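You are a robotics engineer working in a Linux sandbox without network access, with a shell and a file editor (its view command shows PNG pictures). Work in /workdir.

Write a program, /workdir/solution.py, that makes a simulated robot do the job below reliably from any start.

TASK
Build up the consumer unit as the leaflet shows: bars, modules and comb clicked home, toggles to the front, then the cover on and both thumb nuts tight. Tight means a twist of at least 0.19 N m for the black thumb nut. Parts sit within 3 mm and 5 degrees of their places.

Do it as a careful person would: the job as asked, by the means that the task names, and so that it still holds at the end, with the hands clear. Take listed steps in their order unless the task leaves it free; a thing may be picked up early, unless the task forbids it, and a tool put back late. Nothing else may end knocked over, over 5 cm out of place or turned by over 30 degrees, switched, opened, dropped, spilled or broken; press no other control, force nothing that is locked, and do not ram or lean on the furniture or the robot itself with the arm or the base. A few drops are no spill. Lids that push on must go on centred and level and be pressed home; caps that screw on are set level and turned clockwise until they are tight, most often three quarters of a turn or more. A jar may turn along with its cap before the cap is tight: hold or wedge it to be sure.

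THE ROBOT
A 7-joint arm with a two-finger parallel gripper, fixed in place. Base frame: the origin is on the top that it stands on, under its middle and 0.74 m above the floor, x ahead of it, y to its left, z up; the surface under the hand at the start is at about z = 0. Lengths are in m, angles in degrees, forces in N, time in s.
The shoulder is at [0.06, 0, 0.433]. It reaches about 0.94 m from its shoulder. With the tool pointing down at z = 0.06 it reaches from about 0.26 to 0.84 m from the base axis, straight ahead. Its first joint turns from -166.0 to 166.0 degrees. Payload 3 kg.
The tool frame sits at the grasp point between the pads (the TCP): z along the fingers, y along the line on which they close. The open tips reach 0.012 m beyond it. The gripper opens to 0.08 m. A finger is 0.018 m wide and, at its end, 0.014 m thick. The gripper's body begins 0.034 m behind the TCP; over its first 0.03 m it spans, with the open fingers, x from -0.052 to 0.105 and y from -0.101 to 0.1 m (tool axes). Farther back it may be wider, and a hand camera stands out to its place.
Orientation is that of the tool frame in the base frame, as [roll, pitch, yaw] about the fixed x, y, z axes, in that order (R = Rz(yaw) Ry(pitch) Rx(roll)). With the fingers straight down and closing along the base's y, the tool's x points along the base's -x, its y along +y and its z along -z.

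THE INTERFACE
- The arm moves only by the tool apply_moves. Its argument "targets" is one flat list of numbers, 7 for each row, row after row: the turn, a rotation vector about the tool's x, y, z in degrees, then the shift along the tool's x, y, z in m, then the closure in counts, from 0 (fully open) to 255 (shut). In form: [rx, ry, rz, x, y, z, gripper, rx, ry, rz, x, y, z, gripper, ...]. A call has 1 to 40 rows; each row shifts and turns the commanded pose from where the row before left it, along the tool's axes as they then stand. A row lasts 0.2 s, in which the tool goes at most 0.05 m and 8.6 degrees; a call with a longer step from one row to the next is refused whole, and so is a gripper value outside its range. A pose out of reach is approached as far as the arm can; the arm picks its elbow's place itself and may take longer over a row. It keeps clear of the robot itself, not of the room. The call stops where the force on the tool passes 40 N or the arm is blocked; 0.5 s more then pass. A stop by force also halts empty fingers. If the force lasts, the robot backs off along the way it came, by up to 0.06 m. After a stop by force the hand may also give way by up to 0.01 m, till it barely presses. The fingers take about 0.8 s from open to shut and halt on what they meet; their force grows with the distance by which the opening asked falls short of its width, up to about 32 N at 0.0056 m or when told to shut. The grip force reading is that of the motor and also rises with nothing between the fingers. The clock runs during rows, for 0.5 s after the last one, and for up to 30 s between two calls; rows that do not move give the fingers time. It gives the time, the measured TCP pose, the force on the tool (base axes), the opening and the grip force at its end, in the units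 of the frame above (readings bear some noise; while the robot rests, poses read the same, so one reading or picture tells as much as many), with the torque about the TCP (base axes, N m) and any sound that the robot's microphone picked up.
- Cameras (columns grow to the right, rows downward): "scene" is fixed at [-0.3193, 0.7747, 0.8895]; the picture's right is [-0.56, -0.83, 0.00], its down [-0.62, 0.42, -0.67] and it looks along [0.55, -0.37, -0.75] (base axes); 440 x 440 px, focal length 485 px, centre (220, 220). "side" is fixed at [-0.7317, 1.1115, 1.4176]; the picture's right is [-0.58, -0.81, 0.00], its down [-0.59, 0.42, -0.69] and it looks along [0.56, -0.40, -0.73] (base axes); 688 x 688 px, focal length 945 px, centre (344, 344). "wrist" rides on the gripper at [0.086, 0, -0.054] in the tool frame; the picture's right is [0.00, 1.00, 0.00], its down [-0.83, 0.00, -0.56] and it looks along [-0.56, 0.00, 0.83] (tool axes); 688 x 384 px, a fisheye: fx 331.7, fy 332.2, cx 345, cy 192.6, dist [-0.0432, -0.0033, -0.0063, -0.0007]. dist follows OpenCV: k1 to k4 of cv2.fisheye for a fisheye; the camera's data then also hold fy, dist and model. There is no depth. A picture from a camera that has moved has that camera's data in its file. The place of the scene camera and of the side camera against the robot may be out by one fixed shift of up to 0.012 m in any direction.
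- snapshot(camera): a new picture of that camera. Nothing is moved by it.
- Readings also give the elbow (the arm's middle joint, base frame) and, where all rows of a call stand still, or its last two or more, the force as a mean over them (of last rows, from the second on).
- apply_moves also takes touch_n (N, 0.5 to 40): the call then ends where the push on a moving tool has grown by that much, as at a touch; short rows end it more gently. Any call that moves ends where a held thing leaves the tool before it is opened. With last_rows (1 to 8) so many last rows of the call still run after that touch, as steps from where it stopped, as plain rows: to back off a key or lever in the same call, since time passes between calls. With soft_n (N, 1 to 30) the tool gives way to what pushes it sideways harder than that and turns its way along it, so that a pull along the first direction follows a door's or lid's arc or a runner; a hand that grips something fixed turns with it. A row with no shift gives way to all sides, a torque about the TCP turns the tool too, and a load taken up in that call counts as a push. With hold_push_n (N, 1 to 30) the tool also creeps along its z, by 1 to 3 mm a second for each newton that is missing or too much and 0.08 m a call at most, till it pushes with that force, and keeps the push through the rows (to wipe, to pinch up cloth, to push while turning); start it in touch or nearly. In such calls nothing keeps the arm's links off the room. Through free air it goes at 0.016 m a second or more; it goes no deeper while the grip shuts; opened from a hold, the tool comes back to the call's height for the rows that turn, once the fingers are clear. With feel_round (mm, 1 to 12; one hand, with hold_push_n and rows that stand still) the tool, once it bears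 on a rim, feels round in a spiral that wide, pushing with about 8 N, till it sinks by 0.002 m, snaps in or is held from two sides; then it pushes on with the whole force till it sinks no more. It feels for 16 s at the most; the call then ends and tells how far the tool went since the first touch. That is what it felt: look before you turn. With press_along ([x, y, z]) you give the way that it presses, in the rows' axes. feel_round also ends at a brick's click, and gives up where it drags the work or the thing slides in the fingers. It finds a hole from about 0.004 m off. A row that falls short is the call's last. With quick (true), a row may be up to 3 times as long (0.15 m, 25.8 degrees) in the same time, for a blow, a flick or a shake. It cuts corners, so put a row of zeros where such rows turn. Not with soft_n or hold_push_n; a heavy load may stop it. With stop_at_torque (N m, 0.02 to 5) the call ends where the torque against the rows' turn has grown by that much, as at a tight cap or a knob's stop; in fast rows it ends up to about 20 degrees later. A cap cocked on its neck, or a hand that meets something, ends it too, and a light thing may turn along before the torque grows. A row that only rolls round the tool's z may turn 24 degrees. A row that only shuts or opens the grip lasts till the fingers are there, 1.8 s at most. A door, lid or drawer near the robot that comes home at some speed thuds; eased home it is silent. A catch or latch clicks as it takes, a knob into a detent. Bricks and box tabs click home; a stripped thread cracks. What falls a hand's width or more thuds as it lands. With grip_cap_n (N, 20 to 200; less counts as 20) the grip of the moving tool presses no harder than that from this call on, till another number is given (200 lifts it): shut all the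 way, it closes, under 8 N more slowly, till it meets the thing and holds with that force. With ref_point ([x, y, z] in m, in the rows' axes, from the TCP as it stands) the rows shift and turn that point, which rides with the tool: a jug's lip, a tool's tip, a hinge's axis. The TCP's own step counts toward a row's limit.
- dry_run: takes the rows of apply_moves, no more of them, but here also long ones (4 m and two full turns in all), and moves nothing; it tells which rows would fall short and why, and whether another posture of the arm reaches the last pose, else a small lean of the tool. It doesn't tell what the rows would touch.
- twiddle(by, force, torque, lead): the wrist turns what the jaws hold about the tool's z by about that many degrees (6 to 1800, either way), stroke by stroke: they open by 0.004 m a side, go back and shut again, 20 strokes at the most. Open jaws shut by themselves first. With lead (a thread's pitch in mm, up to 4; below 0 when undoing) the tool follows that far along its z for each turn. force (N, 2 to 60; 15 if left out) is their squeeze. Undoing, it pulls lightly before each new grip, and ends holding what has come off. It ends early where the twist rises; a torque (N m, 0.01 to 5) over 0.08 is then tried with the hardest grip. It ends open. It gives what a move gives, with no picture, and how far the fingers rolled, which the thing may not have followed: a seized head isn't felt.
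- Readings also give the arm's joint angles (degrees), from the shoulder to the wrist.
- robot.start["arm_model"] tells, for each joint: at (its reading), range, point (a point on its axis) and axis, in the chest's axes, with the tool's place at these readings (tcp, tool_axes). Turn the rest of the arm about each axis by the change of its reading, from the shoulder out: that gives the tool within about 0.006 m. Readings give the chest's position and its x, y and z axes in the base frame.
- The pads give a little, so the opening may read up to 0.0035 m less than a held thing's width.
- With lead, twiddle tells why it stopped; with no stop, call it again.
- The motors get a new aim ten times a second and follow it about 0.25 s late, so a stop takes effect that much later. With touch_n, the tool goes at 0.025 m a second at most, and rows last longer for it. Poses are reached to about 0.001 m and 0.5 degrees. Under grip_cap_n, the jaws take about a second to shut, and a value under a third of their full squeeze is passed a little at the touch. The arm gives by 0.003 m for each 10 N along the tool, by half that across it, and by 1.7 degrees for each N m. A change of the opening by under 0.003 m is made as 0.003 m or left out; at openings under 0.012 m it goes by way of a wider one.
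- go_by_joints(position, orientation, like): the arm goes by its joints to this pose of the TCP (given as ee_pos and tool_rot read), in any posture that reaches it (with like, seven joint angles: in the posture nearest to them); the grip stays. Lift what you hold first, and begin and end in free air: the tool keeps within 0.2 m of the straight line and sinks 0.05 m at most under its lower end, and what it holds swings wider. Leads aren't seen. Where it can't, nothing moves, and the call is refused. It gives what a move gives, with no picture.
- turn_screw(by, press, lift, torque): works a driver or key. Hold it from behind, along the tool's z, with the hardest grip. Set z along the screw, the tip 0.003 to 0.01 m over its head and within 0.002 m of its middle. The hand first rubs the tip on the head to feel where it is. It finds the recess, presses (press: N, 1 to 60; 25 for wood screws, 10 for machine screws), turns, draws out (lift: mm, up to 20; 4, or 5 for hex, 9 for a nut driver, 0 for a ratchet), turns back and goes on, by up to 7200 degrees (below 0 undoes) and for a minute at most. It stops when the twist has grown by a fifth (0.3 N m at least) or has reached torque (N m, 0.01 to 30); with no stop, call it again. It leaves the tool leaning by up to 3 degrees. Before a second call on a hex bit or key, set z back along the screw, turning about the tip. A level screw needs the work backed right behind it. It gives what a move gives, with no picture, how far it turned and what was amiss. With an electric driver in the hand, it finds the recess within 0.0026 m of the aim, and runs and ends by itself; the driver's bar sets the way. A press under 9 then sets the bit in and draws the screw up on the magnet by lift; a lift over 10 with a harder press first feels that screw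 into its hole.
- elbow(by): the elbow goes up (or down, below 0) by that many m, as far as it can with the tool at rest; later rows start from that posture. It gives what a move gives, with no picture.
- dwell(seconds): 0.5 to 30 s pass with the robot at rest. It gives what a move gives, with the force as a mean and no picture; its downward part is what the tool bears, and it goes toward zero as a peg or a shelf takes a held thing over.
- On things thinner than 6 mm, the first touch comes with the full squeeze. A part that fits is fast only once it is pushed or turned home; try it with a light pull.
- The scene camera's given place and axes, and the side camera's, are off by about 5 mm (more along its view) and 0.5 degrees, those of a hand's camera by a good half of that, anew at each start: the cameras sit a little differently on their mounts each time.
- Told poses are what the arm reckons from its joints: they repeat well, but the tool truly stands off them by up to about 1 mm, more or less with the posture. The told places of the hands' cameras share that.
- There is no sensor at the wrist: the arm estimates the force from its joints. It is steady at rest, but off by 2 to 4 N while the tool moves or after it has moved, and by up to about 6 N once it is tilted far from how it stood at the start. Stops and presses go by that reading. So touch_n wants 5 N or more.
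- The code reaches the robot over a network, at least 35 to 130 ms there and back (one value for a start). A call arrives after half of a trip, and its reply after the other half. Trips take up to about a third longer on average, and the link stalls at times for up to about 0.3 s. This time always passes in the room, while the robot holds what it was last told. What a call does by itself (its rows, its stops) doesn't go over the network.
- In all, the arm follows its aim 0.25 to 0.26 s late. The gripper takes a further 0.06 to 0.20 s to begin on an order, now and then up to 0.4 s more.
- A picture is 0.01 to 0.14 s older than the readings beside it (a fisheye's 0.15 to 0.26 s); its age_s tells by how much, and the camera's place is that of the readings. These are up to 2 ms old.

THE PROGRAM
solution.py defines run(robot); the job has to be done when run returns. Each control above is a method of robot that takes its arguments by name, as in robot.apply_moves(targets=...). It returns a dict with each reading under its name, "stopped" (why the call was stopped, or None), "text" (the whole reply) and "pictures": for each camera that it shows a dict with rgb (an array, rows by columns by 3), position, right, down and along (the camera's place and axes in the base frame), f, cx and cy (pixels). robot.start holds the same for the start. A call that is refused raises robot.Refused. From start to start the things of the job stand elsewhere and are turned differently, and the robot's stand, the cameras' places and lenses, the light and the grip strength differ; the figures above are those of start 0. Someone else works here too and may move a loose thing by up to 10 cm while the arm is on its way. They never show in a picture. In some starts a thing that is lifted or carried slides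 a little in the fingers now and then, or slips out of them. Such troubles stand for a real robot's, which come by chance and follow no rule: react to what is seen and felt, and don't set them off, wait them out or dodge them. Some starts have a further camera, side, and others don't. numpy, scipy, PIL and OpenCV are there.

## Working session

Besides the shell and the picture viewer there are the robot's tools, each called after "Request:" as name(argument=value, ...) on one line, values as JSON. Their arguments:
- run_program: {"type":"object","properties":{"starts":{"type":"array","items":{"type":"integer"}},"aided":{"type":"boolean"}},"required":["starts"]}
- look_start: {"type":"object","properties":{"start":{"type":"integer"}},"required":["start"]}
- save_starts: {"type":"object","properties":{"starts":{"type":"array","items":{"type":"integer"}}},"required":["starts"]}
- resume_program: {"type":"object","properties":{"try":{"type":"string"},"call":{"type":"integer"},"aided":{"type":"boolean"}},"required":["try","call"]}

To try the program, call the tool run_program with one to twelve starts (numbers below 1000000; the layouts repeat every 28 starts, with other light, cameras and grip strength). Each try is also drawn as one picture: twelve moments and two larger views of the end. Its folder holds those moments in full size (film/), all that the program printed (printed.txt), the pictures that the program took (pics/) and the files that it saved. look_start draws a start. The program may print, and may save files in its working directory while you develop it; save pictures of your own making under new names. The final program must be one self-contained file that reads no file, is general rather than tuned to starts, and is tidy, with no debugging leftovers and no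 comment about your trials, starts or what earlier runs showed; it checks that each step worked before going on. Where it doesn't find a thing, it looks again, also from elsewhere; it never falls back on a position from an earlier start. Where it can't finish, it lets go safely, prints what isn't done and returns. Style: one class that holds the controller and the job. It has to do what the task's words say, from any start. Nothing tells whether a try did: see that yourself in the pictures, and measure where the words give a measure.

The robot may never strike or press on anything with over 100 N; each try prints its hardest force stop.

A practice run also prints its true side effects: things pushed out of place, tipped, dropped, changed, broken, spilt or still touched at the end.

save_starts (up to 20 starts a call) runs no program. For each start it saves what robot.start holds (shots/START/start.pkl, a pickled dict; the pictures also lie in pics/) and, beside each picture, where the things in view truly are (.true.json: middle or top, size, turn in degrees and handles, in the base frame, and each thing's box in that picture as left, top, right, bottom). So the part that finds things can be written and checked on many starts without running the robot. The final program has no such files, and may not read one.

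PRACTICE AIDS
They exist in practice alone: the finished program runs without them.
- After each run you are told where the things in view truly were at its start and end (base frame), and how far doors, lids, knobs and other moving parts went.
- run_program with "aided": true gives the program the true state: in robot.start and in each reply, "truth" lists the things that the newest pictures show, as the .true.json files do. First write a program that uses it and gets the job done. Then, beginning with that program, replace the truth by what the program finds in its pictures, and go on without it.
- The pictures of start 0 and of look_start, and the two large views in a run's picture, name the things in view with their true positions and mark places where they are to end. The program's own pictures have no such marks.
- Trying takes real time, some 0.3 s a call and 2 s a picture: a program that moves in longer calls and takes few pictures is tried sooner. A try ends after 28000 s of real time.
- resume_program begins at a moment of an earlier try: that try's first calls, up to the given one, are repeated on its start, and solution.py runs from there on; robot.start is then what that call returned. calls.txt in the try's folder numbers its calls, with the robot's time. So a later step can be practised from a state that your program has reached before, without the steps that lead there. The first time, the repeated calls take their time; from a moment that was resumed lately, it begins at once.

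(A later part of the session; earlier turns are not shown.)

```bash
cd /workdir; sed -n 370,720p dev/p5_job.py
```

```text
                    break
                yield Record(cost=cost, T=T, gap=gap, width=width, seat=seat, stage=stage, rest=rest,
                             way_down=down[::-1], way_up=up)

    def plan(self, thing, goal):
        """The best way to take a thing that the arm can follow, if there is one."""
        for plan in islice(self.plans(thing, goal), 60):
            if self.can_follow(plan.way_down + [plan.T] + plan.way_up):
                note("  plan", thing.name, round(plan.cost, 2), to_polar(plan.T).round(2), round(plan.gap, 3), "seat" if plan.stage is None else flat(plan.stage), (plan.way_down[-1] - plan.T)[:3, 3] * 1e3, (plan.way_up[0] - plan.T)[:3, 3] * 1e3)  #DBG
                return plan
        return None

    # ------------------------------------------------------------ handling

    def grasp(self, thing, goal):
        """Shuts the fingers on a thing, after a close look from over it."""
        above = None
        for _ in range(7):
            plan = self.plan(thing, goal)
            if plan is None:
                raise Blocked(f"the hand cannot get at the {thing.name}")
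            if above is not None and alike_poses(above, plan.way_down[1], 0.012, 16):
                break
            self.closure = closure_for(plan.gap)
            top, above = plan.way_down[:2]
            self.follow([above] if alike_poses(self.tool, above, 0.04, 30) else self.route(top) + [above])
            if not self.review(thing):
                self.find_again(thing)
                above = None
        else:
            raise RuntimeError(f"the {thing.name} does not stay in sight")
        self.set_gap(plan.gap)
        self.follow(plan.way_down[1:] + [plan.T], 0.015, touch_n=12)
        self.set_gap(0)
        if abs(self.gap - plan.width) > 0.004:
            raise RuntimeError(f"the fingers closed to {self.gap * 1000:.0f} mm on the {thing.name}")
        thing.in_hand, thing.width, self.held = inv(self.tool) @ thing.T, self.gap, thing
        thing.in_hand[1, 3], thing.views = (inv(plan.T) @ thing.T)[1, 3], []
        return plan

    def take(self, thing, goal):
        plan = self.grasp(thing, goal)
        self.follow(plan.way_up, 0.025)
        self.straighten_arm()
        return plan

    def fit_in_hand(self, view):
        """Measures how the held thing sits between the pads; it may have slid or swung there."""
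        thing, tool, bodies = self.held, self.tool, self.bodies()
        starts = [pose([x, 0, z], turn(a, Y)) for x, z, a in product((0, -0.008, 0.008), (0, 0.008), (0, -15, 15, -30, 30))]
        fits = []
        for start in starts:
            fits.append(settle(thing.shape, tool @ start @ thing.in_hand, [view], bodies, (4, 0.5, 4, 1, 6, 1), tool))
            if fits[0][1] > 0.5:
                break
        thing.T, quality = max(fits, key=lambda fit: fit[1])
        note("   in hand", six(thing.in_hand @ inv(inv(tool) @ thing.T)), round(quality, 2), round(fits[0][1], 2) if len(fits) > 1 else "")  #DBG
        thing.in_hand = inv(tool) @ thing.T

    def let_go(self):
        """Takes the push off, opens the fingers and lifts them clear."""
        give = 0.0003 * self.reading["wrist_force"][2]
        if give > 0.002:
            self.send(rows_along([self.tool, shifted(self.tool, (give - 0.001) * UP)], self.closure))
        self.held = None
        self.set_gap(self.gap + 0.012)
        self.follow([shifted(self.tool, 0.05 * UP)], 0.025)

    def put_down(self, stage, rest):
        """Stands the held thing on the table, to be taken anew."""
        thing = self.held
        self.move(shifted(stage @ inv(thing.in_hand), 0.03 * UP))
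        self.fit_in_hand(self.look())
        T = stage @ inv(thing.in_hand)
        self.follow([shifted(T, 0.01 * UP)], 0.015)
        self.send(rows_along([self.tool, shifted(T, -0.002 * UP)], self.closure, 0.002), touch_n=6)
        self.let_go()
        thing.T, thing.rest = stage, rest

    def set_aside(self, thing):
        """Moves a thing to a place with room round it."""
        plan = self.take(thing, None)
        self.put_down(plan.stage, plan.rest)

    def make_room(self, thing):
        """Sets aside the nearest neighbour of a thing that can be taken."""
        def distance(other):
            return clearance(thing.shape, thing.T, [(other.shape, other.T)], 0.1)

        loose = [other for other in self.loose_things() if other is not thing and distance(other) < 0.1]
        for other in sorted(loose, key=distance):
            if self.plan(other, None):
                return self.set_aside(other)

    def bring_out_nuts(self):
        """Sets aside the nuts that would be harder to get at with the cover on."""
        cover = next(thing for thing in self.things if thing.name == "cover")
        for nut in [thing for thing in self.loose_things() if thing.name == "thumb nut"]:
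            on_table, cover.T = cover.T, self.unit.T @ place_of(STEPS[-3])
            later = self.plan(nut, place_of(STEPS[-1]))
            cover.T = on_table
            if later is None or later.cost > 5.7:
                now = self.plan(nut, None)
                if now and (later is None or now.cost < later.cost):
                    self.set_aside(nut)

    def fetch(self, thing, goal):
        """Takes a thing so that it can be fitted; gives its pose in the unit."""
        for _ in range(4):
            plan = self.take(thing, goal)
            if plan.seat is not None:
                return plan.seat
            self.put_down(plan.stage, plan.rest)
        raise RuntimeError(f"no grip suits the {thing.name}")

    def unit_near(self, view, seat, part):
        """The unit's pose as this view shows it round a seat, free of the arm's own errors."""
        frame = pose(apply(self.unit.T, seat[:3, 3]))
        return fit_edges(self.unit.shape, self.unit.T, [view], self.bodies(self.unit) + part,
                         (1, 1, 0.7, 0.15, 0.15, 0.3), (2, 1.2, 0.8), frame)[0]

    def come_over(self, seat):
        """Brings the held thing high over its seat, and makes sure of the unit's place."""
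        thing, unit = self.held, self.unit
        for _ in range(3):
            self.move(unit.T @ shifted(seat, UP * (thing.kind.hover + 0.06)) @ inv(thing.in_hand))
            view = self.look()
            self.fit_in_hand(view)
            others = self.bodies(unit) + [(thing.shape, thing.T)]
            T, quality = settle(unit.shape, unit.T, [view], others, (3, 3, 0, 0, 0, 1))
            note("   unit", six(inv(unit.T) @ T), round(quality, 2))  #DBG
            if quality > 0.35:
                unit.T = T
                return
            self.find_again(unit)
        raise RuntimeError("the unit does not match its pictures")

    def line_up(self, seat):
        """Brings the held thing right over its seat; gives the seat's pose as last seen."""
        self.come_over(seat)
        thing, seen, share = self.held, self.unit.T, 1
        hover, foot = shifted(seat, thing.kind.hover * UP), thing.shape.corners[thing.shape.corners[:, 2] < 0.001]
        for _ in range(6):
            goal = seen @ hover @ inv(thing.in_hand)
            if goal[2, 2] > -np.cos(np.radians(15)) or room(self.load()[:1], shifted(goal, -thing.kind.hover * UP), self.bodies()) < 0:
                raise RuntimeError(f"the {thing.name} has slid too far in the fingers")
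            self.follow([between(self.tool, goal, share)], 0.015)
            view = self.look()
            self.fit_in_hand(view)
            seen = self.unit_near(view, seat, [(thing.shape, thing.T)])
            error = inv(seen @ hover) @ thing.T
            miss = np.abs(apply(error, foot) - foot)[:, :2].max()
            note("   error", six(error), round(miss * 1000, 2), "unit", six(inv(self.unit.T) @ seen))  #DBG
            if miss < thing.kind.play:
                break
            share = 0.7 if miss < 0.002 else 1
        return seen @ seat

    def lower(self, target, force):
        """Lowers the held thing till it touches; gives its height over the target."""
        height = (self.held.T - target)[2, 3]
        self.send(rows_along([self.tool, shifted(self.tool, -(height + 0.003) * UP)], self.closure, 0.002), touch_n=force)
        note("   lowered", six(inv(target) @ self.held.T), self.reading["wrist_force"], self.reading.get("heard"))  #DBG
        return (self.held.T - target)[2, 3]

    def clicked(self):
        return any(sound in str(self.reading.get("heard")) for sound in ("snap", "click"))

    def press(self):
        """Presses on the held thing, harder and harder; tells whether it clicked."""
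        for push in (dict(hold_push_n=24), dict(hold_push_n=30), dict(hold_push_n=30, feel_round=2)):
            if self.clicked():
                break
            self.send(self.still(8), **push)
            note("   pressed", push, flat(self.tool), self.reading["wrist_force"], self.reading.get("heard"))  #DBG
        return self.clicked()

    def click_in(self, seat):
        """Presses the held thing home."""
        for _ in range(3):
            target = self.line_up(seat)
            if self.lower(target, 8) > 0.007:
                self.send(self.still(6), hold_push_n=8, feel_round=2)
                note("   felt", six(inv(target) @ self.held.T), self.reading["stopped"])  #DBG
            if (self.held.T - target)[2, 3] < 0.007 and self.press():
                return self.let_go()
            self.follow([shifted(self.tool, 0.03 * UP)], 0.01)
        raise RuntimeError(f"the {self.held.name} does not click home")

    def put_cover_on(self, seat):
        for _ in range(3):
            target = self.line_up(seat)
            if self.lower(target, 6) > 0.004:
                self.send(self.still(8), hold_push_n=10, feel_round=4)
                note("   felt", six(inv(target) @ self.held.T), self.reading["stopped"])  #DBG
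            if self.lower(target, 8) < 0.004:
                return self.let_go()
            self.follow([shifted(self.tool, 0.04 * UP)], 0.01)
        raise RuntimeError("the cover does not go over its studs")

    def screw_on(self, seat):
        """Pushes and turns the held nut down its stud till it cannot fall off, and tightens it."""
        for _ in range(3):
            target = self.line_up(seat)
            self.lower(target, 6)
            self.send(self.still(6), hold_push_n=8, feel_round=3)
            note("   felt", six(inv(target) @ self.held.T), self.reading["stopped"], self.reading["wrist_force"])  #DBG
            roll = np.clip(to_polar(self.tool)[3] + 110, 0, 200)
            self.send([[0, 0, roll / 25, 0, 0, 0, self.closure]] * 25, hold_push_n=6)
            note("   rolled", roll, six(inv(target) @ self.held.T), self.reading["stopped"], self.reading["wrist_force"])  #DBG
            if (self.held.T - target)[2, 3] < 0.009:
                return self.tighten(target)
            self.follow([shifted(self.tool, 0.03 * UP)], 0.01)
        raise RuntimeError("the thumb nut does not go onto its stud")

    def tighten(self, target):
        """Turns the nut between the fingers till the twist has risen twice in a row."""
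        self.held, stops = None, 0
        self.set_gap(self.gap + 0.014)
        for _ in range(8):
            self.follow(arc(self.tool, tool_down(target[:3, 3] + 0.017 * UP, bearing(outward(target)) + 90)), 0.01)
            self.reading = self.robot.twiddle(by=900, force=30, torque=TIGHT, lead=1.0)
            note("   twiddle", self.reading["stopped"], self.reading["fingers rolled"], (self.tool - target)[:3, 3] * 1e3, to_polar(self.tool)[3:], self.gap, self.reading["joint angles"])  #DBG
            if self.gap < 0.02:
                break
            self.closure = closure_for(self.gap)
            stops = stops + 1 if "torque" in str(self.reading["stopped"]) else 0
            if stops == 2:
                return self.follow([shifted(self.tool, 0.05 * UP)], 0.025)
        raise RuntimeError("the thumb nut does not get tight")

    def finish_in_place(self, thing, seat):
        """Presses home or tightens a thing that already sits in its place."""
        self.grasp(thing, seat)
        if thing.name == "thumb nut":
            return self.tighten(self.unit.T @ seat)
        if thing.name != "cover":
            self.press()
        self.let_go()

    def check_seated(self, thing, seat):
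        """Makes sure that a part sits in its place; from then on it counts as a part of the unit."""
        view = self.look()
        seen = self.unit_near(view, seat, [(thing.shape, self.unit.T @ seat)])
        others = self.bodies(thing, self.unit) + [(self.unit.shape, seen)]
        thing.T, quality = settle(thing.shape, seen @ seat, [view], others, (3, 3, 3, 3, 3, 3))
        note("   seated", six(inv(seen @ seat) @ thing.T), round(quality, 2))  #DBG
        if quality < 0.25 or not alike(thing, thing.T, seen @ seat, 0.003, 5):
            raise RuntimeError(f"the {thing.name} does not sit in its place")
        self.unit.shape = joined(self.unit.shape, thing.shape, seat[:3, 3])
        self.things = [other for other in self.things if other is not thing]

    # ------------------------------------------------------------ the job

    def back_off(self):
        """Gets the hand out of whatever it was doing; what it holds goes back on the table."""
        if not self.held:
            self.set_gap(min(0.08, self.gap + 0.012))
        self.rise(0.17)
        self.straighten_arm()
        if self.held:
            thing = self.held
            self.fit_in_hand(self.look())
            stage, rest = self.stage_for(thing, inv(thing.in_hand), thing.width, list(islice(self.free_spots(thing), 6)))
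            if stage is None:
                raise RuntimeError(f"there is no place for the {thing.name}")
            self.put_down(stage, rest)

    def leave(self):
        """Ends with an empty hand, clear of everything."""
        with suppress(RuntimeError):
            self.back_off()
        if self.held:
            down = rows_along([self.tool, shifted(self.tool, -self.tool[2, 3] * UP)], self.closure, 0.01)
            with suppress(RuntimeError):
                self.send(down, touch_n=6)
                self.let_go()
        self.rise(0.25)

    def seat_under(self, thing, goal):
        """The thing's pose in the unit, if it sits at its goal already."""
        slack = 0.004 * UP if thing.name == "thumb nut" else 0
        seats = (goal @ pose(axes=turn(angle)) for angle in thing.kind.turns)
        return next((seat for seat in seats
                     if alike_poses(thing.T, shifted(self.unit.T @ seat, slack), 0.003 + norm(slack), 10)), None)

    def fit(self, step):
        name, goal = step[0], place_of(step)
        install = {"cover": self.put_cover_on, "thumb nut": self.screw_on}.get(name, self.click_in)
        thing = min((thing for thing in self.things if thing.name == name),
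                    key=lambda t: abs(stretch(tool_down(t.T[:3, 3], 0)) - 0.5) if t.known else np.inf)
        trouble = None
        for attempt in range(7):
            note("==", step, attempt, self.reading["time_s"], self.reading["joint angles"]); checkpoint(self)  #DBG
            try:
                if trouble:
                    self.back_off()
                self.straighten_arm()
                if trouble or not thing.known:
                    self.find_again(thing)
                seat = self.seat_under(thing, goal)
                if seat is not None:
                    self.finish_in_place(thing, seat)
                else:
                    if isinstance(trouble, Blocked) and not self.plan(thing, goal):
                        self.make_room(thing)
                    if name == "cover" and attempt < 3:
                        self.bring_out_nuts()
                    seat = self.fetch(thing, goal)
                    install(seat)
                return self.check_seated(thing, seat)
            except RuntimeError as error:
                trouble = error
                print(f"Setback: {trouble}.")
                note("SETBACK", trouble)  #DBG
        raise RuntimeError(f"the {name} could not be fitted")

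    def run(self):
        steps = list(STEPS)
        try:
            self.find_everything()
            while steps:
                self.fit(steps[0])
                steps.pop(0)
        except (RuntimeError, self.robot.Refused) as trouble:
            print(f"Stopped: {trouble}. Not fitted: {', '.join(name for name, _ in steps)}.")
            note("STOPPED", trouble)  #DBG
        else:
            print("The consumer unit is built up.")
        self.leave()


def run(robot):
    Job(robot).run()
```

```bash
cd /workdir; cat dev/p2_vis.py dev/p2b_find.py
```

```text
# ---------------------------------------------------------------- pictures

def project(view, points):
    """Pixels at which the fisheye camera sees these points."""
    q = (points - view.T[:3, 3]) @ view.T[:3, :3]
    r = np.hypot(q[..., 0], q[..., 1]) + 1e-12
    angle = np.arctan2(r, q[..., 2])
    bent = angle * np.polyval(view.lens, np.minimum(angle, 1.4) ** 2)
    return q[..., :2] * (bent / r)[..., None] * view.focal + view.centre


def rays_through(view, pixels):
    m = (pixels - view.centre) / view.focal
    angle = bent = np.minimum(norm(m, axis=-1), 1.15)
    for _ in range(6):
        angle = bent / np.polyval(view.lens, angle ** 2)
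    rays = np.concatenate([direction(m) * np.sin(angle)[..., None], np.cos(angle)[..., None]], -1)
    return rays @ view.T[:3, :3].T


def in_picture(view, pixels, margin=5):
    u, v = pixels[..., 0], pixels[..., 1]
    height, width = view.image.shape[:2]
    return ((u > margin) & (u < width - 1 - margin) & (v > margin) & (v < height - 1 - margin)
            & (np.hypot(u - view.centre[0], v - view.centre[1]) < width / 2 - 4 - margin))


def read_pixels(image, pixels):
    u, v = np.moveaxis(pixels.astype(np.float32), -1, 0)
    return cv2.remap(image, u, v, cv2.INTER_LINEAR, borderMode=cv2.BORDER_REPLICATE)


def colour_features(rgb):
    """Log brightness and two hues that do not depend on shading."""
    r, g, b = np.moveaxis(np.asarray(rgb, np.float32), -1, 0)
    total = r + g + b + 30
    return np.stack([0.25 * np.log(total), 1.5 * (r - g) / total, 0.9 * (r + g - 2 * b) / total], -1)


PAINT_FEATURES = colour_features(list(PAINTS.values()))


def visible_edges(view, shape, T, others):
    """Edge points of a shape that show in a view, with normal, expected contrast and weight."""
    bodies = [(shape, T)] + view.hand + others
    eye, points = view.T[:3, 3], apply(T, shape.points)
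    pixels, distance = project(view, points), norm(points - eye, axis=1)
    along = project(view, points + 1e-3 * shape.tangents @ T[:3, :3].T) - pixels
    i = np.flatnonzero(in_picture(view, pixels) & (norm(along, axis=1) * distance > 0.1))
    i = i[cast(bodies, eye, direction(points[i] - eye))[0] > distance[i] - 4e-4]
    normal = direction(along[i])[:, ::-1] * [1, -1]
    beside = rays_through(view, np.vstack([pixels[i] + side * normal for side in (-0.3, 0.3, -2, 2)]))
    depth, paint, face = (a.reshape(4, -1) for a in cast(bodies, eye, beside))
    shows = (((paint[0] != paint[1]) | (face[0] != face[1]) | (np.abs(depth[0] - depth[1]) > 0.003))
             & (depth[:2].min(0) > distance[i] - 0.002) & (depth[2:].min(0) > distance[i] - 0.012))
    alone = ((paint[:2] == paint[2:]) & (face[:2] == face[2:])).all(0)
    contrast = PAINT_FEATURES[paint[1]] - PAINT_FEATURES[paint[0]]
    return i[shows], normal[shows], contrast[shows], np.where(alone, 1.0, 0.3)[shows]


def edge_candidates(view, pixels, normal, contrast, reach):
    """Offsets along each normal at which the picture has an edge, and how well it matches."""
    s = np.arange(-reach - 2.5, reach + 2.6, 0.5)
    line = pixels[:, None] + s[:, None] * normal[:, None]
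    along = (normal[:, ::-1] * [1, -1])[:, None]
    colour = sum(read_pixels(view.image, line + k * along) for k in (-1.5, 0, 1.5)) / 3
    slope = norm(colour[:, 5:-3] - colour[:, 3:-5], axis=2)
    features = colour_features(colour)
    step = features[:, 9:-1] - features[:, 1:-9]
    size = norm(contrast, axis=1)[:, None]
    match = (np.clip(1.4 * np.einsum("nsk,nk->ns", direction(step), direction(contrast)) - 0.2, 0.02, 1)
             * np.clip(norm(step, axis=2) / (0.5 * size + 1e-6), 0.1, 1))
    before, here, after = slope[:, :-2], slope[:, 1:-1], slope[:, 2:]
    peak = (here >= before) & (here > after)
    offset = s[5:-5] + 0.25 * (before - after) / np.minimum(before - 2 * here + after, -1e-6)
    strength = (here / (colour[:, 5:-5].mean(2) + 40)) ** 2
    return peak * offset, peak * np.where(size > 0.09, match, 0.4) * strength / (strength + 0.0225)


def fit_edges(shape, T, views, others, spread, widths=(4, 2.5, 1.5, 1), frame=None, calibrate=False):
    """Moves a shape from T till its edges lie on those in the views.

    spread holds the expected shifts (mm) and turns (degrees) along the axes of frame, and widths
    the shrinking search range in pixels.  With calibrate, the camera's place on its mount is
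    fitted too and the views are moved.  Gives the pose and the share of edges that were found.
    """
    frame = pose(middle(shape, T)) if frame is None else frame
    centre, axes = frame[:3, 3], frame[:3, :3]
    spread = np.r_[spread, np.array([5, 5, 5, 0.6, 0.6, 0.6]) * calibrate] + 1e-3
    prior = 4 / (spread * np.tile(np.repeat([1e-3, np.pi / 180], 3), 2)) ** 2
    total, support = np.zeros(12), 0.0
    for width in widths:
        found = []
        for view in views:
            i, normal, contrast, weight = visible_edges(view, shape, T, others)
            if len(i) < 6:
                continue
            points = apply(T, shape.points[i])
            pixels = project(view, points)
            g = np.stack([((project(view, points + 1e-5 * e) - pixels) * normal).sum(1) * 1e5
                          for e in np.eye(3)], 1)
            jacobian = np.c_[g @ axes, np.cross(points - centre, g) @ axes, -g @ view.T[:3, :3],
                             -np.cross(points - view.T[:3, 3], g) @ view.T[:3, :3]]
            expected = weight * np.where(norm(contrast, axis=1) > 0.09, 1.0, 0.25)
            found.append((jacobian, weight, expected,
                          *edge_candidates(view, pixels, normal, contrast, int(2.5 * width + 2))))
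        if not found:
            return T, 0.0
        jacobian, weight, expected, offset, score = (np.concatenate(a) for a in zip(*found))
        best, x = score.max(1), np.zeros(12)
        for _ in range(8):
            residual = offset - (jacobian @ x)[:, None]
            vote = score * np.exp(-0.5 * (residual / width) ** 2)
            votes = vote.sum(1)
            pull = jacobian.T * (weight * votes * best / (votes + 0.15 * best + 0.02))
            x += np.linalg.solve(pull @ jacobian + np.diag(prior),
                                 pull @ ((vote * residual).sum(1) / (votes + 1e-9)) - prior * (x + total))
        support = (weight * vote.max(1)).sum() / (expected.sum() + 5)
        total += x
        spin = turn(180 / np.pi, axes @ x[3:6])
        T = pose(centre + axes @ x[:3] - spin @ centre, spin) @ T
        for view in views if calibrate else ():
            view.T = view.T @ pose(x[6:9], turn(180 / np.pi, x[9:]))
    return T, support


# ---------------------------------------------------------------- finding things by colour

EYES = np.array([turn(137.5 * i) @ turn(np.degrees(np.arccos(1 - i / 110)), Y) @ UP for i in range(220)])
COLOURS = 64 ** 3


def agreement_table():
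    """How surely each colour (6 bits a channel) shows each paint.

    Column 0 is for hidden pixels, and the second half for pixels that a known thing accounts for.
    """
    rgb = np.indices((64, 64, 64)).reshape(3, -1).T * 4 + 2.0
    total, seen, likelihood = rgb.sum(1), colour_features(rgb), []
    for name, colour in PAINTS.items():
        hue = colour_features(np.outer(total / sum(colour), colour))[:, 1:]
        size, way, off = norm(hue, axis=1), direction(hue + 1e-6), seen[:, 1:] - hue
        along, across = 0.018 + 2.5 / total + 0.2 * size, 0.015 + 2 / total + 0.09 * size
        shade = np.log(total / sum(colour))
        shade /= np.where(shade > 0, 0.35 if name == "wood" else 0.4, 0.9 if name == "wood" else 0.65)
        squares = ((off * way).sum(1) / along) ** 2 + (off * way[:, ::-1] @ [1, -1] / across) ** 2 + shade ** 2
        likelihood.append(np.exp(-squares / 2) / (along * across))
    likelihood = np.array(likelihood)
    rival = np.tile(likelihood[PAINT["wood"]], (len(PAINTS), 1))
    rival[PAINT["wood"]] = likelihood[[PAINT[p] for p in ("grey", "black", "yellow", "orange")]].max(0)
    table = likelihood / (likelihood + rival + 8)
    table[:, 0] = 0
    known = 0.3 * table
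    known[PAINT["wood"]] = 1
    return np.hstack([table, known]).astype(np.float32)


AGREEMENT = agreement_table()
VIVID = AGREEMENT[[PAINT[p] for p in ("red", "blue", "yellow", "green", "orange")]].max(0) > 0.6


def table_colour(pictures):
    """The commonest hue in the middle of the pictures, at its usual brightness."""
    rgb = np.vstack([p["rgb"][:260:4, 90:-90:4].reshape(-1, 3) for p in pictures]) + 1.0
    rgb = rgb[(rgb[:, 0] > 1.08 * rgb[:, 2]) & (rgb.sum(1) > 120)]
    hue = colour_features(rgb)[:, 1:]
    mode = np.median(hue, 0)
    for _ in range(8):
        near = norm(hue - mode, axis=1) < 0.05
        mode = hue[near].mean(0)
    return np.median(rgb[near], 0)


def make_view(picture, wood, mount, hand):
    """A picture, balanced so that the table has its known colour, with its camera."""
    image = cv2.GaussianBlur(picture["rgb"].astype(np.float32), (0, 0), 0.6) * np.float32(PAINTS["wood"] / wood)
    rgb = image[::4, ::4].reshape(-1, 3)
    on_table = norm((colour_features(rgb) - PAINT_FEATURES[PAINT["wood"]])[:, 1:], axis=1) < 0.04
    if on_table.mean() > 0.03:
        image *= np.clip(sum(PAINTS["wood"]) / np.percentile(rgb[on_table].sum(1), 60), 0.6, 1.6)
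    left, _, right = np.linalg.svd(np.array([picture["right"], picture["down"], picture["along"]]).T)
    told = pose(picture["position"], left @ right)
    view = Record(image=image, told=told, T=told @ mount, hand=hand, masks={},
                  focal=np.array([picture["f"], picture["fy"]]), centre=np.array([picture["cx"], picture["cy"]]),
                  lens=np.r_[picture["dist"][::-1], 1])
    height, width = image.shape[:2]
    grid = np.stack(np.meshgrid(np.arange(0.5, width, 2), np.arange(0.5, height, 2)), -1)
    view.rays = (rays_through(view, grid) @ view.T[:3, :3]).reshape(-1, 3)
    view.outside = ~in_picture(view, grid, 1)
    view.colours = np.maximum(np.minimum(image, 255).astype(int) // 4 @ [4096, 64, 1], 1).astype(np.int32)
    return view


def covered(view, bodies):
    """The pixels that these bodies account for."""
    mask, colours = np.zeros(view.outside.shape, np.uint8), view.colours[::2, ::2].ravel()
    for shape, T in bodies:
        key = id(shape), T.tobytes()
        if key not in view.masks:
            camera = inv(T) @ view.T
            offset, radius = shape.bounds.mean(0) - camera[:3, 3], norm(np.ptp(shape.bounds, axis=0)) / 2
            least = np.sqrt(offset @ offset - radius ** 2) if norm(offset) > radius else -np.inf
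            i = np.flatnonzero(view.rays @ (offset @ camera[:3, :3]) > least)
            distance, paint, _ = cast_on_shape(shape, camera[:3, 3], view.rays[i] @ camera[:3, :3].T)
            view.masks[key] = i[(distance < np.inf) & (~VIVID[colours[i]] | (AGREEMENT[paint, colours[i]] > 0.3))]
        mask.flat[view.masks[key]] = 1
    mask = cv2.resize(mask | view.outside, view.colours.shape[::-1], interpolation=cv2.INTER_NEAREST)
    return cv2.dilate(mask, np.ones((3, 3))) > 0


def hide(view, bodies, behind=False):
    """Blanks the hand and these bodies for a search, or marks them as what lies behind the sought thing."""
    view.open = np.where(covered(view, bodies), (view.colours + COLOURS) * behind, view.colours)
    view.open[covered(view, view.hand)] = 0


def open_colours(view, points):
    u, v = np.moveaxis(project(view, points) + 0.5, -1, 0).astype(int)
    return view.open[np.clip(v, 0, len(view.open) - 1), np.clip(u, 0, view.open.shape[1] - 1)]


def paint_share(views, paint, points):
    """How much of the paint the views show at these points."""
    hits, seen = 0.0, 1.0
    for view in views:
        colour, weight = open_colours(view, points), 1 / ((points - view.T[:3, 3]) ** 2).sum(-1)
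        hits, seen = hits + weight * AGREEMENT[paint, colour], seen + weight * (colour > 0)
    return hits / seen


def resting_pose(shape, up):
    """The shape on the table with this direction of its own upward, its middle over the origin."""
    axes = Rotation.align_vectors([UP], [direction(np.array(up, float))])[0].as_matrix()
    points = shape.points @ axes.T
    return pose(-np.r_[(points.min(0) + points.max(0))[:2] / 2, points[:, 2].min()], axes)


def make_looks(shape, count=120):
    """For each direction of view: points on a shape and beside it, with their paints."""
    margin, centre = 0.006 + 0.05 * np.ptp(shape.bounds, axis=0).max(), shape.bounds.mean(0)
    aims = np.random.default_rng(0).uniform(shape.bounds[0] - margin, shape.bounds[1] + margin, (900, 3))
    points, paints = [], []
    for eye in centre + 0.45 * EYES:
        rays = direction(aims - eye)
        distance, paint, _ = cast_on_shape(shape, eye, rays)
        points.append(eye + rays * np.where(distance < np.inf, distance, norm(aims - eye, axis=1))[:, None])
        paints.append(np.where(distance < np.inf, paint, PAINT["wood"]))
    area = np.bincount(np.ravel(paints[:90]), minlength=len(PAINTS)) / np.size(paints[:90])
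    share = np.sqrt(area) * (area > 0.003)
    share /= share.sum()
    quota = np.round(count * share).astype(int)
    chosen = np.array([np.concatenate([np.resize(np.flatnonzero(paint == p), n) for p, n in enumerate(quota)])
                       for paint in paints])
    paint = np.repeat(np.arange(len(PAINTS)), quota)
    return Record(points=np.take_along_axis(np.array(points), chosen[..., None], 1), paint=paint, centre=centre,
                  shows=np.take_along_axis(np.array(paints), chosen, 1) == paint, share=share[quota > 0],
                  groups=(paint[:, None] == np.flatnonzero(quota)) / quota[quota > 0])


def colour_scores(looks, axes, places, views, stride=1):
    """How well a shape explains the open pixels in each of these poses (0 to 1)."""
    hits, seen = np.zeros((2, len(places), len(looks.share)))
    centres = places + axes @ looks.centre
    for view in views:
        i = np.flatnonzero(in_picture(view, project(view, centres), -30))
        toward = np.einsum("nj,njk->nk", view.T[:3, 3] - centres[i], axes[i])
        side = (toward @ EYES.T).argmax(1)
        colour = open_colours(view, looks.points[side, ::stride] @ axes[i].swapaxes(1, 2) + places[i, None])
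        weight = stride * looks.shows[side, ::stride] / (toward ** 2).sum(1)[:, None]
        hits[i] += weight * AGREEMENT[looks.paint[::stride], colour] @ looks.groups[::stride]
        seen[i] += weight * (colour > 0) @ looks.groups[::stride]
    return np.exp(np.log((hits + 0.2) / (seen + 1) + 0.03) @ looks.share)


def climb(looks, T, views, step, level):
    """The best score and pose near a given one; a level shape only slides and turns on the table."""
    moves = np.array(list(product((0, -1, 1), repeat=6)))
    moves = moves[~moves[:, 2:5].any(1) if level else np.count_nonzero(moves, 1) <= 3]
    scale = 1.0
    for _ in range(14):
        axes = turn(scale * (6 if level else 10), moves[:, 3:]) @ T[:3, :3]
        places = apply(T, looks.centre) + scale * step * moves[:, :3] - axes @ looks.centre
        scores = colour_scores(looks, axes, places, views)
        best = scores.argmax()
        T, scale = pose(places[best], axes[best]), scale if best else scale / 2
        if scale < 0.25:
            break
    return scores[best], T


def likely_poses(looks, key, views, region, rest):
    """The best few (score, pose) of a shape in a region, seeded where its key paint shows.

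    With a resting pose the shape stands on the table; without one it may lie anyhow and on other things.
    """
    level = rest is not None
    sides = EYES @ rest[2, :3] > 0.8 if level else slice(None)
    keyed = looks.points[sides][looks.shows[sides] & (looks.paint == key)]
    if not len(keyed):
        return []
    spread = apply(rest, keyed)[:, :2].std(0) if level else np.sort(keyed.std(0))[1:]
    step, centre = np.clip(0.7 * spread.min(), 0.005, 0.02), keyed.mean(0)
    heights = [apply(rest, centre)[2]] if level else np.arange(0.01, 0.13, 0.01)
    cells = np.stack(np.meshgrid(*(np.arange(lo, hi, step) for lo, hi in np.transpose(region)), heights), -1)
    shown = paint_share(views, key, cells)
    inner, outer = (cv2.GaussianBlur(shown, (0, 0), k * norm(spread) / step) for k in (0.5, 1.5))
    cells = cells.reshape(-1, 3)[np.argsort((outer - inner).ravel())[:250]]
    if level:
        axes = np.repeat(turn(12, np.outer(range(30), UP)) @ rest[:3, :3], len(cells), 0)
        cells = np.tile(cells, (30, 1))
    else:
        axes = Rotation.random(20000, 0).as_matrix()
        cells = cells[(len(cells) * np.linspace(0, 0.99, len(axes)) ** 2).astype(int)]
    places, found = cells - axes @ centre, []
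    scores = colour_scores(looks, axes, places, views, 2)
    for _ in range(3 if level else 12):
        best = scores.argmax()
        found.append(climb(looks, pose(places[best], axes[best]), views, 0.7 * step, level))
        scores[(norm(cells - cells[best], axis=1) < 3 * step) & ((axes * axes[best]).sum((1, 2)) > 2.6)] = 0
    return sorted(found, key=lambda f: -f[0])


def colour_match(shape, T, views, others):
    """How well the visible pixels of a shape show its paints, and how much of it is visible."""
    aims = apply(T, np.random.default_rng(0).uniform(*shape.bounds, (1500, 3)))
    hits, seen, visible = np.zeros(len(PAINTS)), np.zeros(len(PAINTS)), 0.0
    for view in views:
        eye, pixels = view.T[:3, 3], project(view, aims)
        rays = direction(aims - eye)
        distance, paint, _ = cast([(shape, T)], eye, rays)
        own = paint != PAINT["wood"]
        shows = own & in_picture(view, pixels) & (cast(others + view.hand, eye, rays)[0] > distance - 0.001)
        u, v = (pixels[shows] + 0.5).astype(int).T
        weight = 1 / distance[shows] ** 2
        hits += np.bincount(paint[shows], weight * AGREEMENT[paint[shows], view.colours[v, u]], len(PAINTS))
        seen += np.bincount(paint[shows], weight, len(PAINTS))
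        visible = max(visible, shows.sum() / max(own.sum(), 1))
    if not visible:
        return 0.0, 0.0
    return np.exp(np.average(np.log(hits / (seen + 1e-9) + 0.03), weights=np.sqrt(seen))), visible


def settle(shape, T, views, others, spread, frame=None):
    """Fits the edges, searching as widely as the spread asks.  Gives the pose and its quality."""
    centre = middle(shape, T)
    worth = [in_picture(v, project(v, apply(T, shape.points[::7]))).mean() / norm(v.T[:3, 3] - centre) for v in views]
    views = [views[i] for i in np.argsort(worth)[::-1][:4] if worth[i] > 0.3 * max(worth)]
    if not views:
        return T, 0.0
    widest = np.clip(max(spread[:3]) / 1000 * views[0].focal[0] / norm(views[0].T[:3, 3] - centre), 2, 9)
    T, support = fit_edges(shape, T, views, others, spread, np.geomspace(widest, 1, 5), frame)
    return T, np.sqrt(support * colour_match(shape, T, views, others)[0])
```

```bash
cd /workdir; cat dev/tool.py dev/dbg.py dev/build.py dev/ed.py dev/kin.py; cat /tmp/a.py; ls runs
```

```text
import os,sys,pickle,glob; os.environ['ECHO']='1'
sys.path.insert(0,'/workdir/dev')
exec(open('/workdir/dev/devsol.py').read())
from vw import mont,up
def rec(run):
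    d=f'/workdir/runs/{run}'; return pickle.load(open(d+'/rec.pkl','rb'))
def toolof(r): return pose(r['ee_pos'],Rotation.from_euler('xyz',r['tool_rot'],degrees=True).as_matrix())
def pics(R):
    out=[]; last=R['start']
    for i,(n,k,r) in enumerate(R['log']):
        if n=='snapshot': out.append(Record(pic=r['pictures']['wrist'],read=last,call=i,truth=r.get('truth')))
        elif isinstance(r,dict) and 'ee_pos' in r and n!='dry_run': last=r
    return out
def viewof(p,wood,mount): return make_view(p.pic,wood,mount,[(hand_shape(round(p.read['finger_gap']+.002,3)),toolof(p.read))])
def overlay(view,bodies,k=2,others=[],col=(255,0,255)):
    im=cv2.resize(np.clip(view.image,0,255).astype(np.uint8),None,fx=k,fy=k,interpolation=cv2.INTER_CUBIC)
    for j,(sh,T) in enumerate(bodies):
        i=visible_edges(view,sh,T,others+[b for m,b in enumerate(bodies) if m!=j])[0]
        for u,v in project(view,apply(T,sh.points[i])): cv2.circle(im,(int((u+.5)*k),int((v+.5)*k)),0 if k<2 else 1,col,-1)
    return im[...,::-1]
def show(ims,nc=2,name='m'): cv2.imwrite(f'/workdir/v/{name}.png',mont(ims,nc))
class Replay:
    class Refused(Exception): pass
    def __init__(s,R,stop=None): s.start=R['start']; s.log=R['log']; s.i=0; s.stop=stop
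    def __getattr__(s,name):
        def f(**k):
            if s.i==s.stop or s.i>=len(s.log): raise KeyboardInterrupt
            n,kk,r=s.log[s.i]; s.i+=1
            if n!=name: print('diverged',s.i,n,name); raise KeyboardInterrupt
            return r
        return f
def restore(R,k):
    """Job as at checkpoint k, fed from the record."""
    st=R['states'][k]; rp=Replay(R); job=Job(Proxy(rp)); job.mount,job.wood,job.closure=st['mount'],st['wood'],st['closure']
    left=list(job.things); job.things=[]
    for name,T,ri in st['things']:
        t=next(t for t in left if t.name==name); left=[x for x in left if x is not t]; t.T=T; t.rest=(t.kind.rests+[ASKEW])[ri]; t.known=st["known"][len(job.things)] if "known" in st else T is not None; job.things.append(t)
    for name,place in STEPS[:len(left)]: job.unit.shape=joined(job.unit.shape,KINDS[name].shape,np.divide(place,1000))
    P=pics(R); job.overview=[viewof(p,job.wood,job.mount) for p in P[:12]]
    rp.i=st['call']; job.robot.log=list(R['log'][:st['call']]); job.reading=[r for n,_,r in R['log'][:st['call']] if n not in('snapshot','dry_run')][-1]
    return job
def survey015(s):
    L=pickle.load(open(f'/workdir/runs/015_start{s}/log.pkl','rb')); T=pickle.load(open(f'/workdir/runs/015_start{s}/truth.pkl','rb'))
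    return [Record(pic=l['pic'],read=l['read']) for l in L],T
def calls(R,a,b):
    for i,(n,k,r) in enumerate(R['log'][a:b],a):
        if n in('snapshot',): continue
        if n=='dry_run': print(i,'dry',r['text'][:200]); continue
        print(i,n[:5],len(k.get('targets',[]))//7,{a:b for a,b in k.items() if a!='targets'} or '',r['time_s'],(toolof(r)[:3,3]*1e3).round(1),to_polar(toolof(r))[3:].round(1),r['wrist_force'],r['finger_gap'],np.round(r['joint angles']).astype(int),(r['stopped'] or '')[:160],{x:r[x] for x in r if 'reach' in x or 'heard' in x} or '')
NAMES={'consumer unit':'unit','white front cover':'cover','blue neutral bar':'neutral bar','green earth bar':'earth bar','orange busbar comb':'comb','black thumb nut':'thumb nut'}
def layout(s):
    import json
    best={}
    for f in glob.glob(f'/workdir/shots/{s}/pics/*.true.json'):
        d=json.load(open(f)); d=d if isinstance(d,list) else d.get('things',d)
        for t in d: best[(t['name'],tuple(t['centre']))]=t
    return list(best.values())
def tpose(t):
    T=pose([*t['centre'][:2],0],turn(t['yaw']))
    return T@pose([0,-.0075,0]) if 'comb' in t['name'] else T
def truejob(s):
    job=Job(Record(start=dict(ee_pos=[.45,0,.3],tool_rot=[180,0,180],finger_gap=.08)))
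    for t in layout(s):
        th=[x for x in job.things if x.name==NAMES.get(t['name'],t['name']) and x.T is None]
        if th: th[0].T=tpose(t); th[0].known=True
    job.things[2].T=job.unit.T@pose([0,.16,0]); job.things[2].T=job.things[2].T@pose(axes=job.things[2].rest.T[:3,:3])
    job.things[2].known=True; job.can_follow=lambda p:True; job.overview=[]
    return job


# ---- development harness
import pickle, time, traceback, os
np.set_printoptions(precision=2, suppress=True, linewidth=170)
_notes = []
def note(*a):
    _notes.append(' '.join(str(x) for x in a))
    if os.environ.get('ECHO'): print(_notes[-1])
def six(T): return np.r_[T[:3, 3] * 1e3, rotation_vector(T[:3, :3])].round(2)
def flat(T): return (int(round(T[0, 3] * 1e3)), int(round(T[1, 3] * 1e3)), int(round(T[2, 3] * 1e3)), int(round(bearing(T[:2, 0]))))
_states = []
def checkpoint(job):
    _states.append(dict(call=len(job.robot.log), mount=job.mount, wood=job.wood, closure=job.closure,
        known=[t.known for t in job.things],
        things=[(t.name, None if t.T is None else t.T.copy(), [r is t.rest for r in t.kind.rests + [ASKEW]].index(True)) for t in job.things]))
    note('   call', len(job.robot.log), 'cpu', round(time.process_time()))
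class Proxy:
    def __init__(s, robot): s._r = robot; s.start = robot.start; s.Refused = robot.Refused; s.log = []
    def __getattr__(s, name):
        def f(**k):
            try: r = getattr(s._r, name)(**k)
            except s.Refused as e:
                s.log.append((name, k, e.args)); note('REFUSED', name, e); raise
            s.log.append((name, k, r))
            if name == 'snapshot': note('   [pic', sum(n == 'snapshot' for n, _, _ in s.log) - 1, ']')
            elif r.get('heard'): note('   heard', r['heard'])
            return r
        return f
def run(robot):
    p = Proxy(robot)
    try: Job(p).run()
    except Exception:
        note(traceback.format_exc()); print(traceback.format_exc()[-600:])
    finally:
        if not os.environ.get('ECHO'):
            open('notes.txt', 'w').write('\n'.join(_notes) + '\n')
            pickle.dump(dict(start=robot.start, log=p.log, states=_states), open('rec.pkl', 'wb'))
            print('time', p.log[-1][2].get('time_s') if isinstance(p.log[-1][2], dict) else None, 'calls', len(p.log), 'cpu', round(time.process_time()))
import sys,re
D='/workdir/dev/'
parts=[open(D+f).read().strip('\n') for f in ('p1_geo.py','p2_vis.py','p2b_find.py','p3_path.py','p4_kinds.py','p5_job.py')]
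src='\n\n\n'.join(parts)+'\n'
dev=src+open(D+'dbg.py').read()
open(D+'devsol.py','w').write(dev)
if 'final' in sys.argv: dev=''.join(l for l in src.splitlines(True) if '#DBG' not in l)
open('/workdir/solution.py','w').write(dev)
compile(dev,'s','exec'); print(len(dev.splitlines()),'lines')
def sub(f,a,b):
    p='/workdir/dev/'+f; s=open(p).read()
    assert s.count(a)==1,(f,s.count(a),a[:60]); open(p,'w').write(s.replace(a,b))
def method(name,text,f='p5_job.py'):
    import re
    p='/workdir/dev/'+f; s=open(p).read()
    m=re.search(r'^    def '+name+r'\(.*?(?=^    def |^    @|^    # -----|^def |\Z)',s,re.S|re.M); assert m,name
    tail='\n\n\n' if s[m.end():].startswith('def ') else '\n\n'
    open(p,'w').write(s[:m.start()]+(text.strip('\n')+tail if text.strip() else '')+s[m.end():])
def func(f,name,text):
    import re
    p='/workdir/dev/'+f; s=open(p).read()
    m=re.search(r'^def '+name+r'\(.*?(?=^[A-Za-z#@]|\Z)',s[:],re.S|re.M)
    m=re.search(r'^def '+name+r'\(.*?\n(?=^[A-Za-z#@]|\Z)',s,re.S|re.M); assert m,name
    open(p,'w').write(s[:m.start()]+(text.strip('\n')+'\n\n\n' if text.strip() else '')+s[m.end():])
import numpy as np,pickle
from scipy.spatial.transform import Rotation as Rot
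class Arm:
    def __init__(s,start):
        m=start['arm_model']; s.at=np.array(m['at']); s.rng=np.array(m['range']); c=np.array(start['chest position'])
        s.pt=np.array(m['point'])+c; s.ax=np.array(m['axis']); s.ax/=np.linalg.norm(s.ax,axis=1)[:,None]
        s.tcp=np.array(m['tcp'])+c; s.T=np.array(m['tool_axes']).T
    def fk(s,q):
        R=np.eye(3); t=np.zeros(3); P=[];A=[]
        Qs=Rot.from_rotvec(s.ax*np.radians(q-s.at)[:,None]).as_matrix()
        for i in range(7):
            P.append(R@s.pt[i]+t); A.append(R@s.ax[i]); Q=Qs[i]
            t=t+R@(s.pt[i]-Q@s.pt[i]); R=R@Q
        return R@s.tcp+t,R@s.T,np.array(P),np.array(A)
    def ik(s,p,R,q0,it=100):
        q=np.array(q0,float)
        for _ in range(it):
            x,Q,P,A=s.fk(q); e=np.r_[p-x,0.3*Rot.from_matrix(R@Q.T).as_rotvec()]
            if np.linalg.norm(e)<1e-4: break
            J=np.vstack([np.cross(A,x-P).T,0.3*A.T]); w=np.ones(7)
            for k in range(3):
                Jw=J*w; dq=w*(Jw.T@np.linalg.solve(Jw@Jw.T+1e-4*np.eye(6),e))
                hit=((q<=s.rng[:,0])&(dq<0))|((q>=s.rng[:,1])&(dq>0))
                if not hit.any(): break
                w[hit]=0
            dq=np.degrees(dq); dq*=min(1,10/np.abs(dq).max()); q=np.clip(q+dq,s.rng[:,0],s.rng[:,1])
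        return q,np.linalg.norm(e)
exec(open('/workdir/dev/tool.py').read()); os.environ.pop('ECHO')
def paint_share(v,p,pts): return np.ones(pts.shape[:-1])
def tryplan(job,th,place):
    p=job.plan(th,pose(np.divide(place,1000)))
    if p is None: return "NONE"
    r=room(job.load(p.gap),p.T,job.bodies()[:1],.02,False)*1e3
    return None if p.seat is not None and r>5 else ('seat' if p.seat is not None else 'st')+f'{norm(to_polar(p.T)[4:]):.0f}'+(f'({r:.0f})' if r<6 else '')
for s in range(28):
    job=truejob(s); out=[]
    for name,place in STEPS:
        ths=[t for t in job.things if t.name==name and t.T is not None]
        if not ths: out.append(name+':missing'); continue
        if name=='cover':
            for n in [t for t in job.things if 'nut' in t.name and t.T is not None]:
                r=tryplan(job,n,(150,0,74.8))
                if r: out.append('early nut:'+r)
        th=min(ths,key=lambda t:abs(stretch(tool_down(t.T[:3,3],0))-.5)); r=tryplan(job,th,place)
        if r: out.append(f'{name[:6]}:{r}')
        job.unit.shape=joined(job.unit.shape,th.shape,np.divide(place,1000)); job.things=[t for t in job.things if t is not th]
    print(s,*out)
002_start1
004_start0
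005_start4
006_start0
007_start12
008_start12
009_start12
010_start12
011_start12
012_start12
013_start12
014_start0
014_start19
015_start0
015_start1
015_start2
015_start3
015_start4
015_start5
015_start6
015_start7
015_start8
015_start9
016_start12
017_start12
018_start0
018_start12
018_start19
018_start2
019_start0
020_start1
020_start12
021_start1
022_start1
023_start0
023_start10
023_start18
023_start2
024_start0
024_start10
024_start19
024_start2
```

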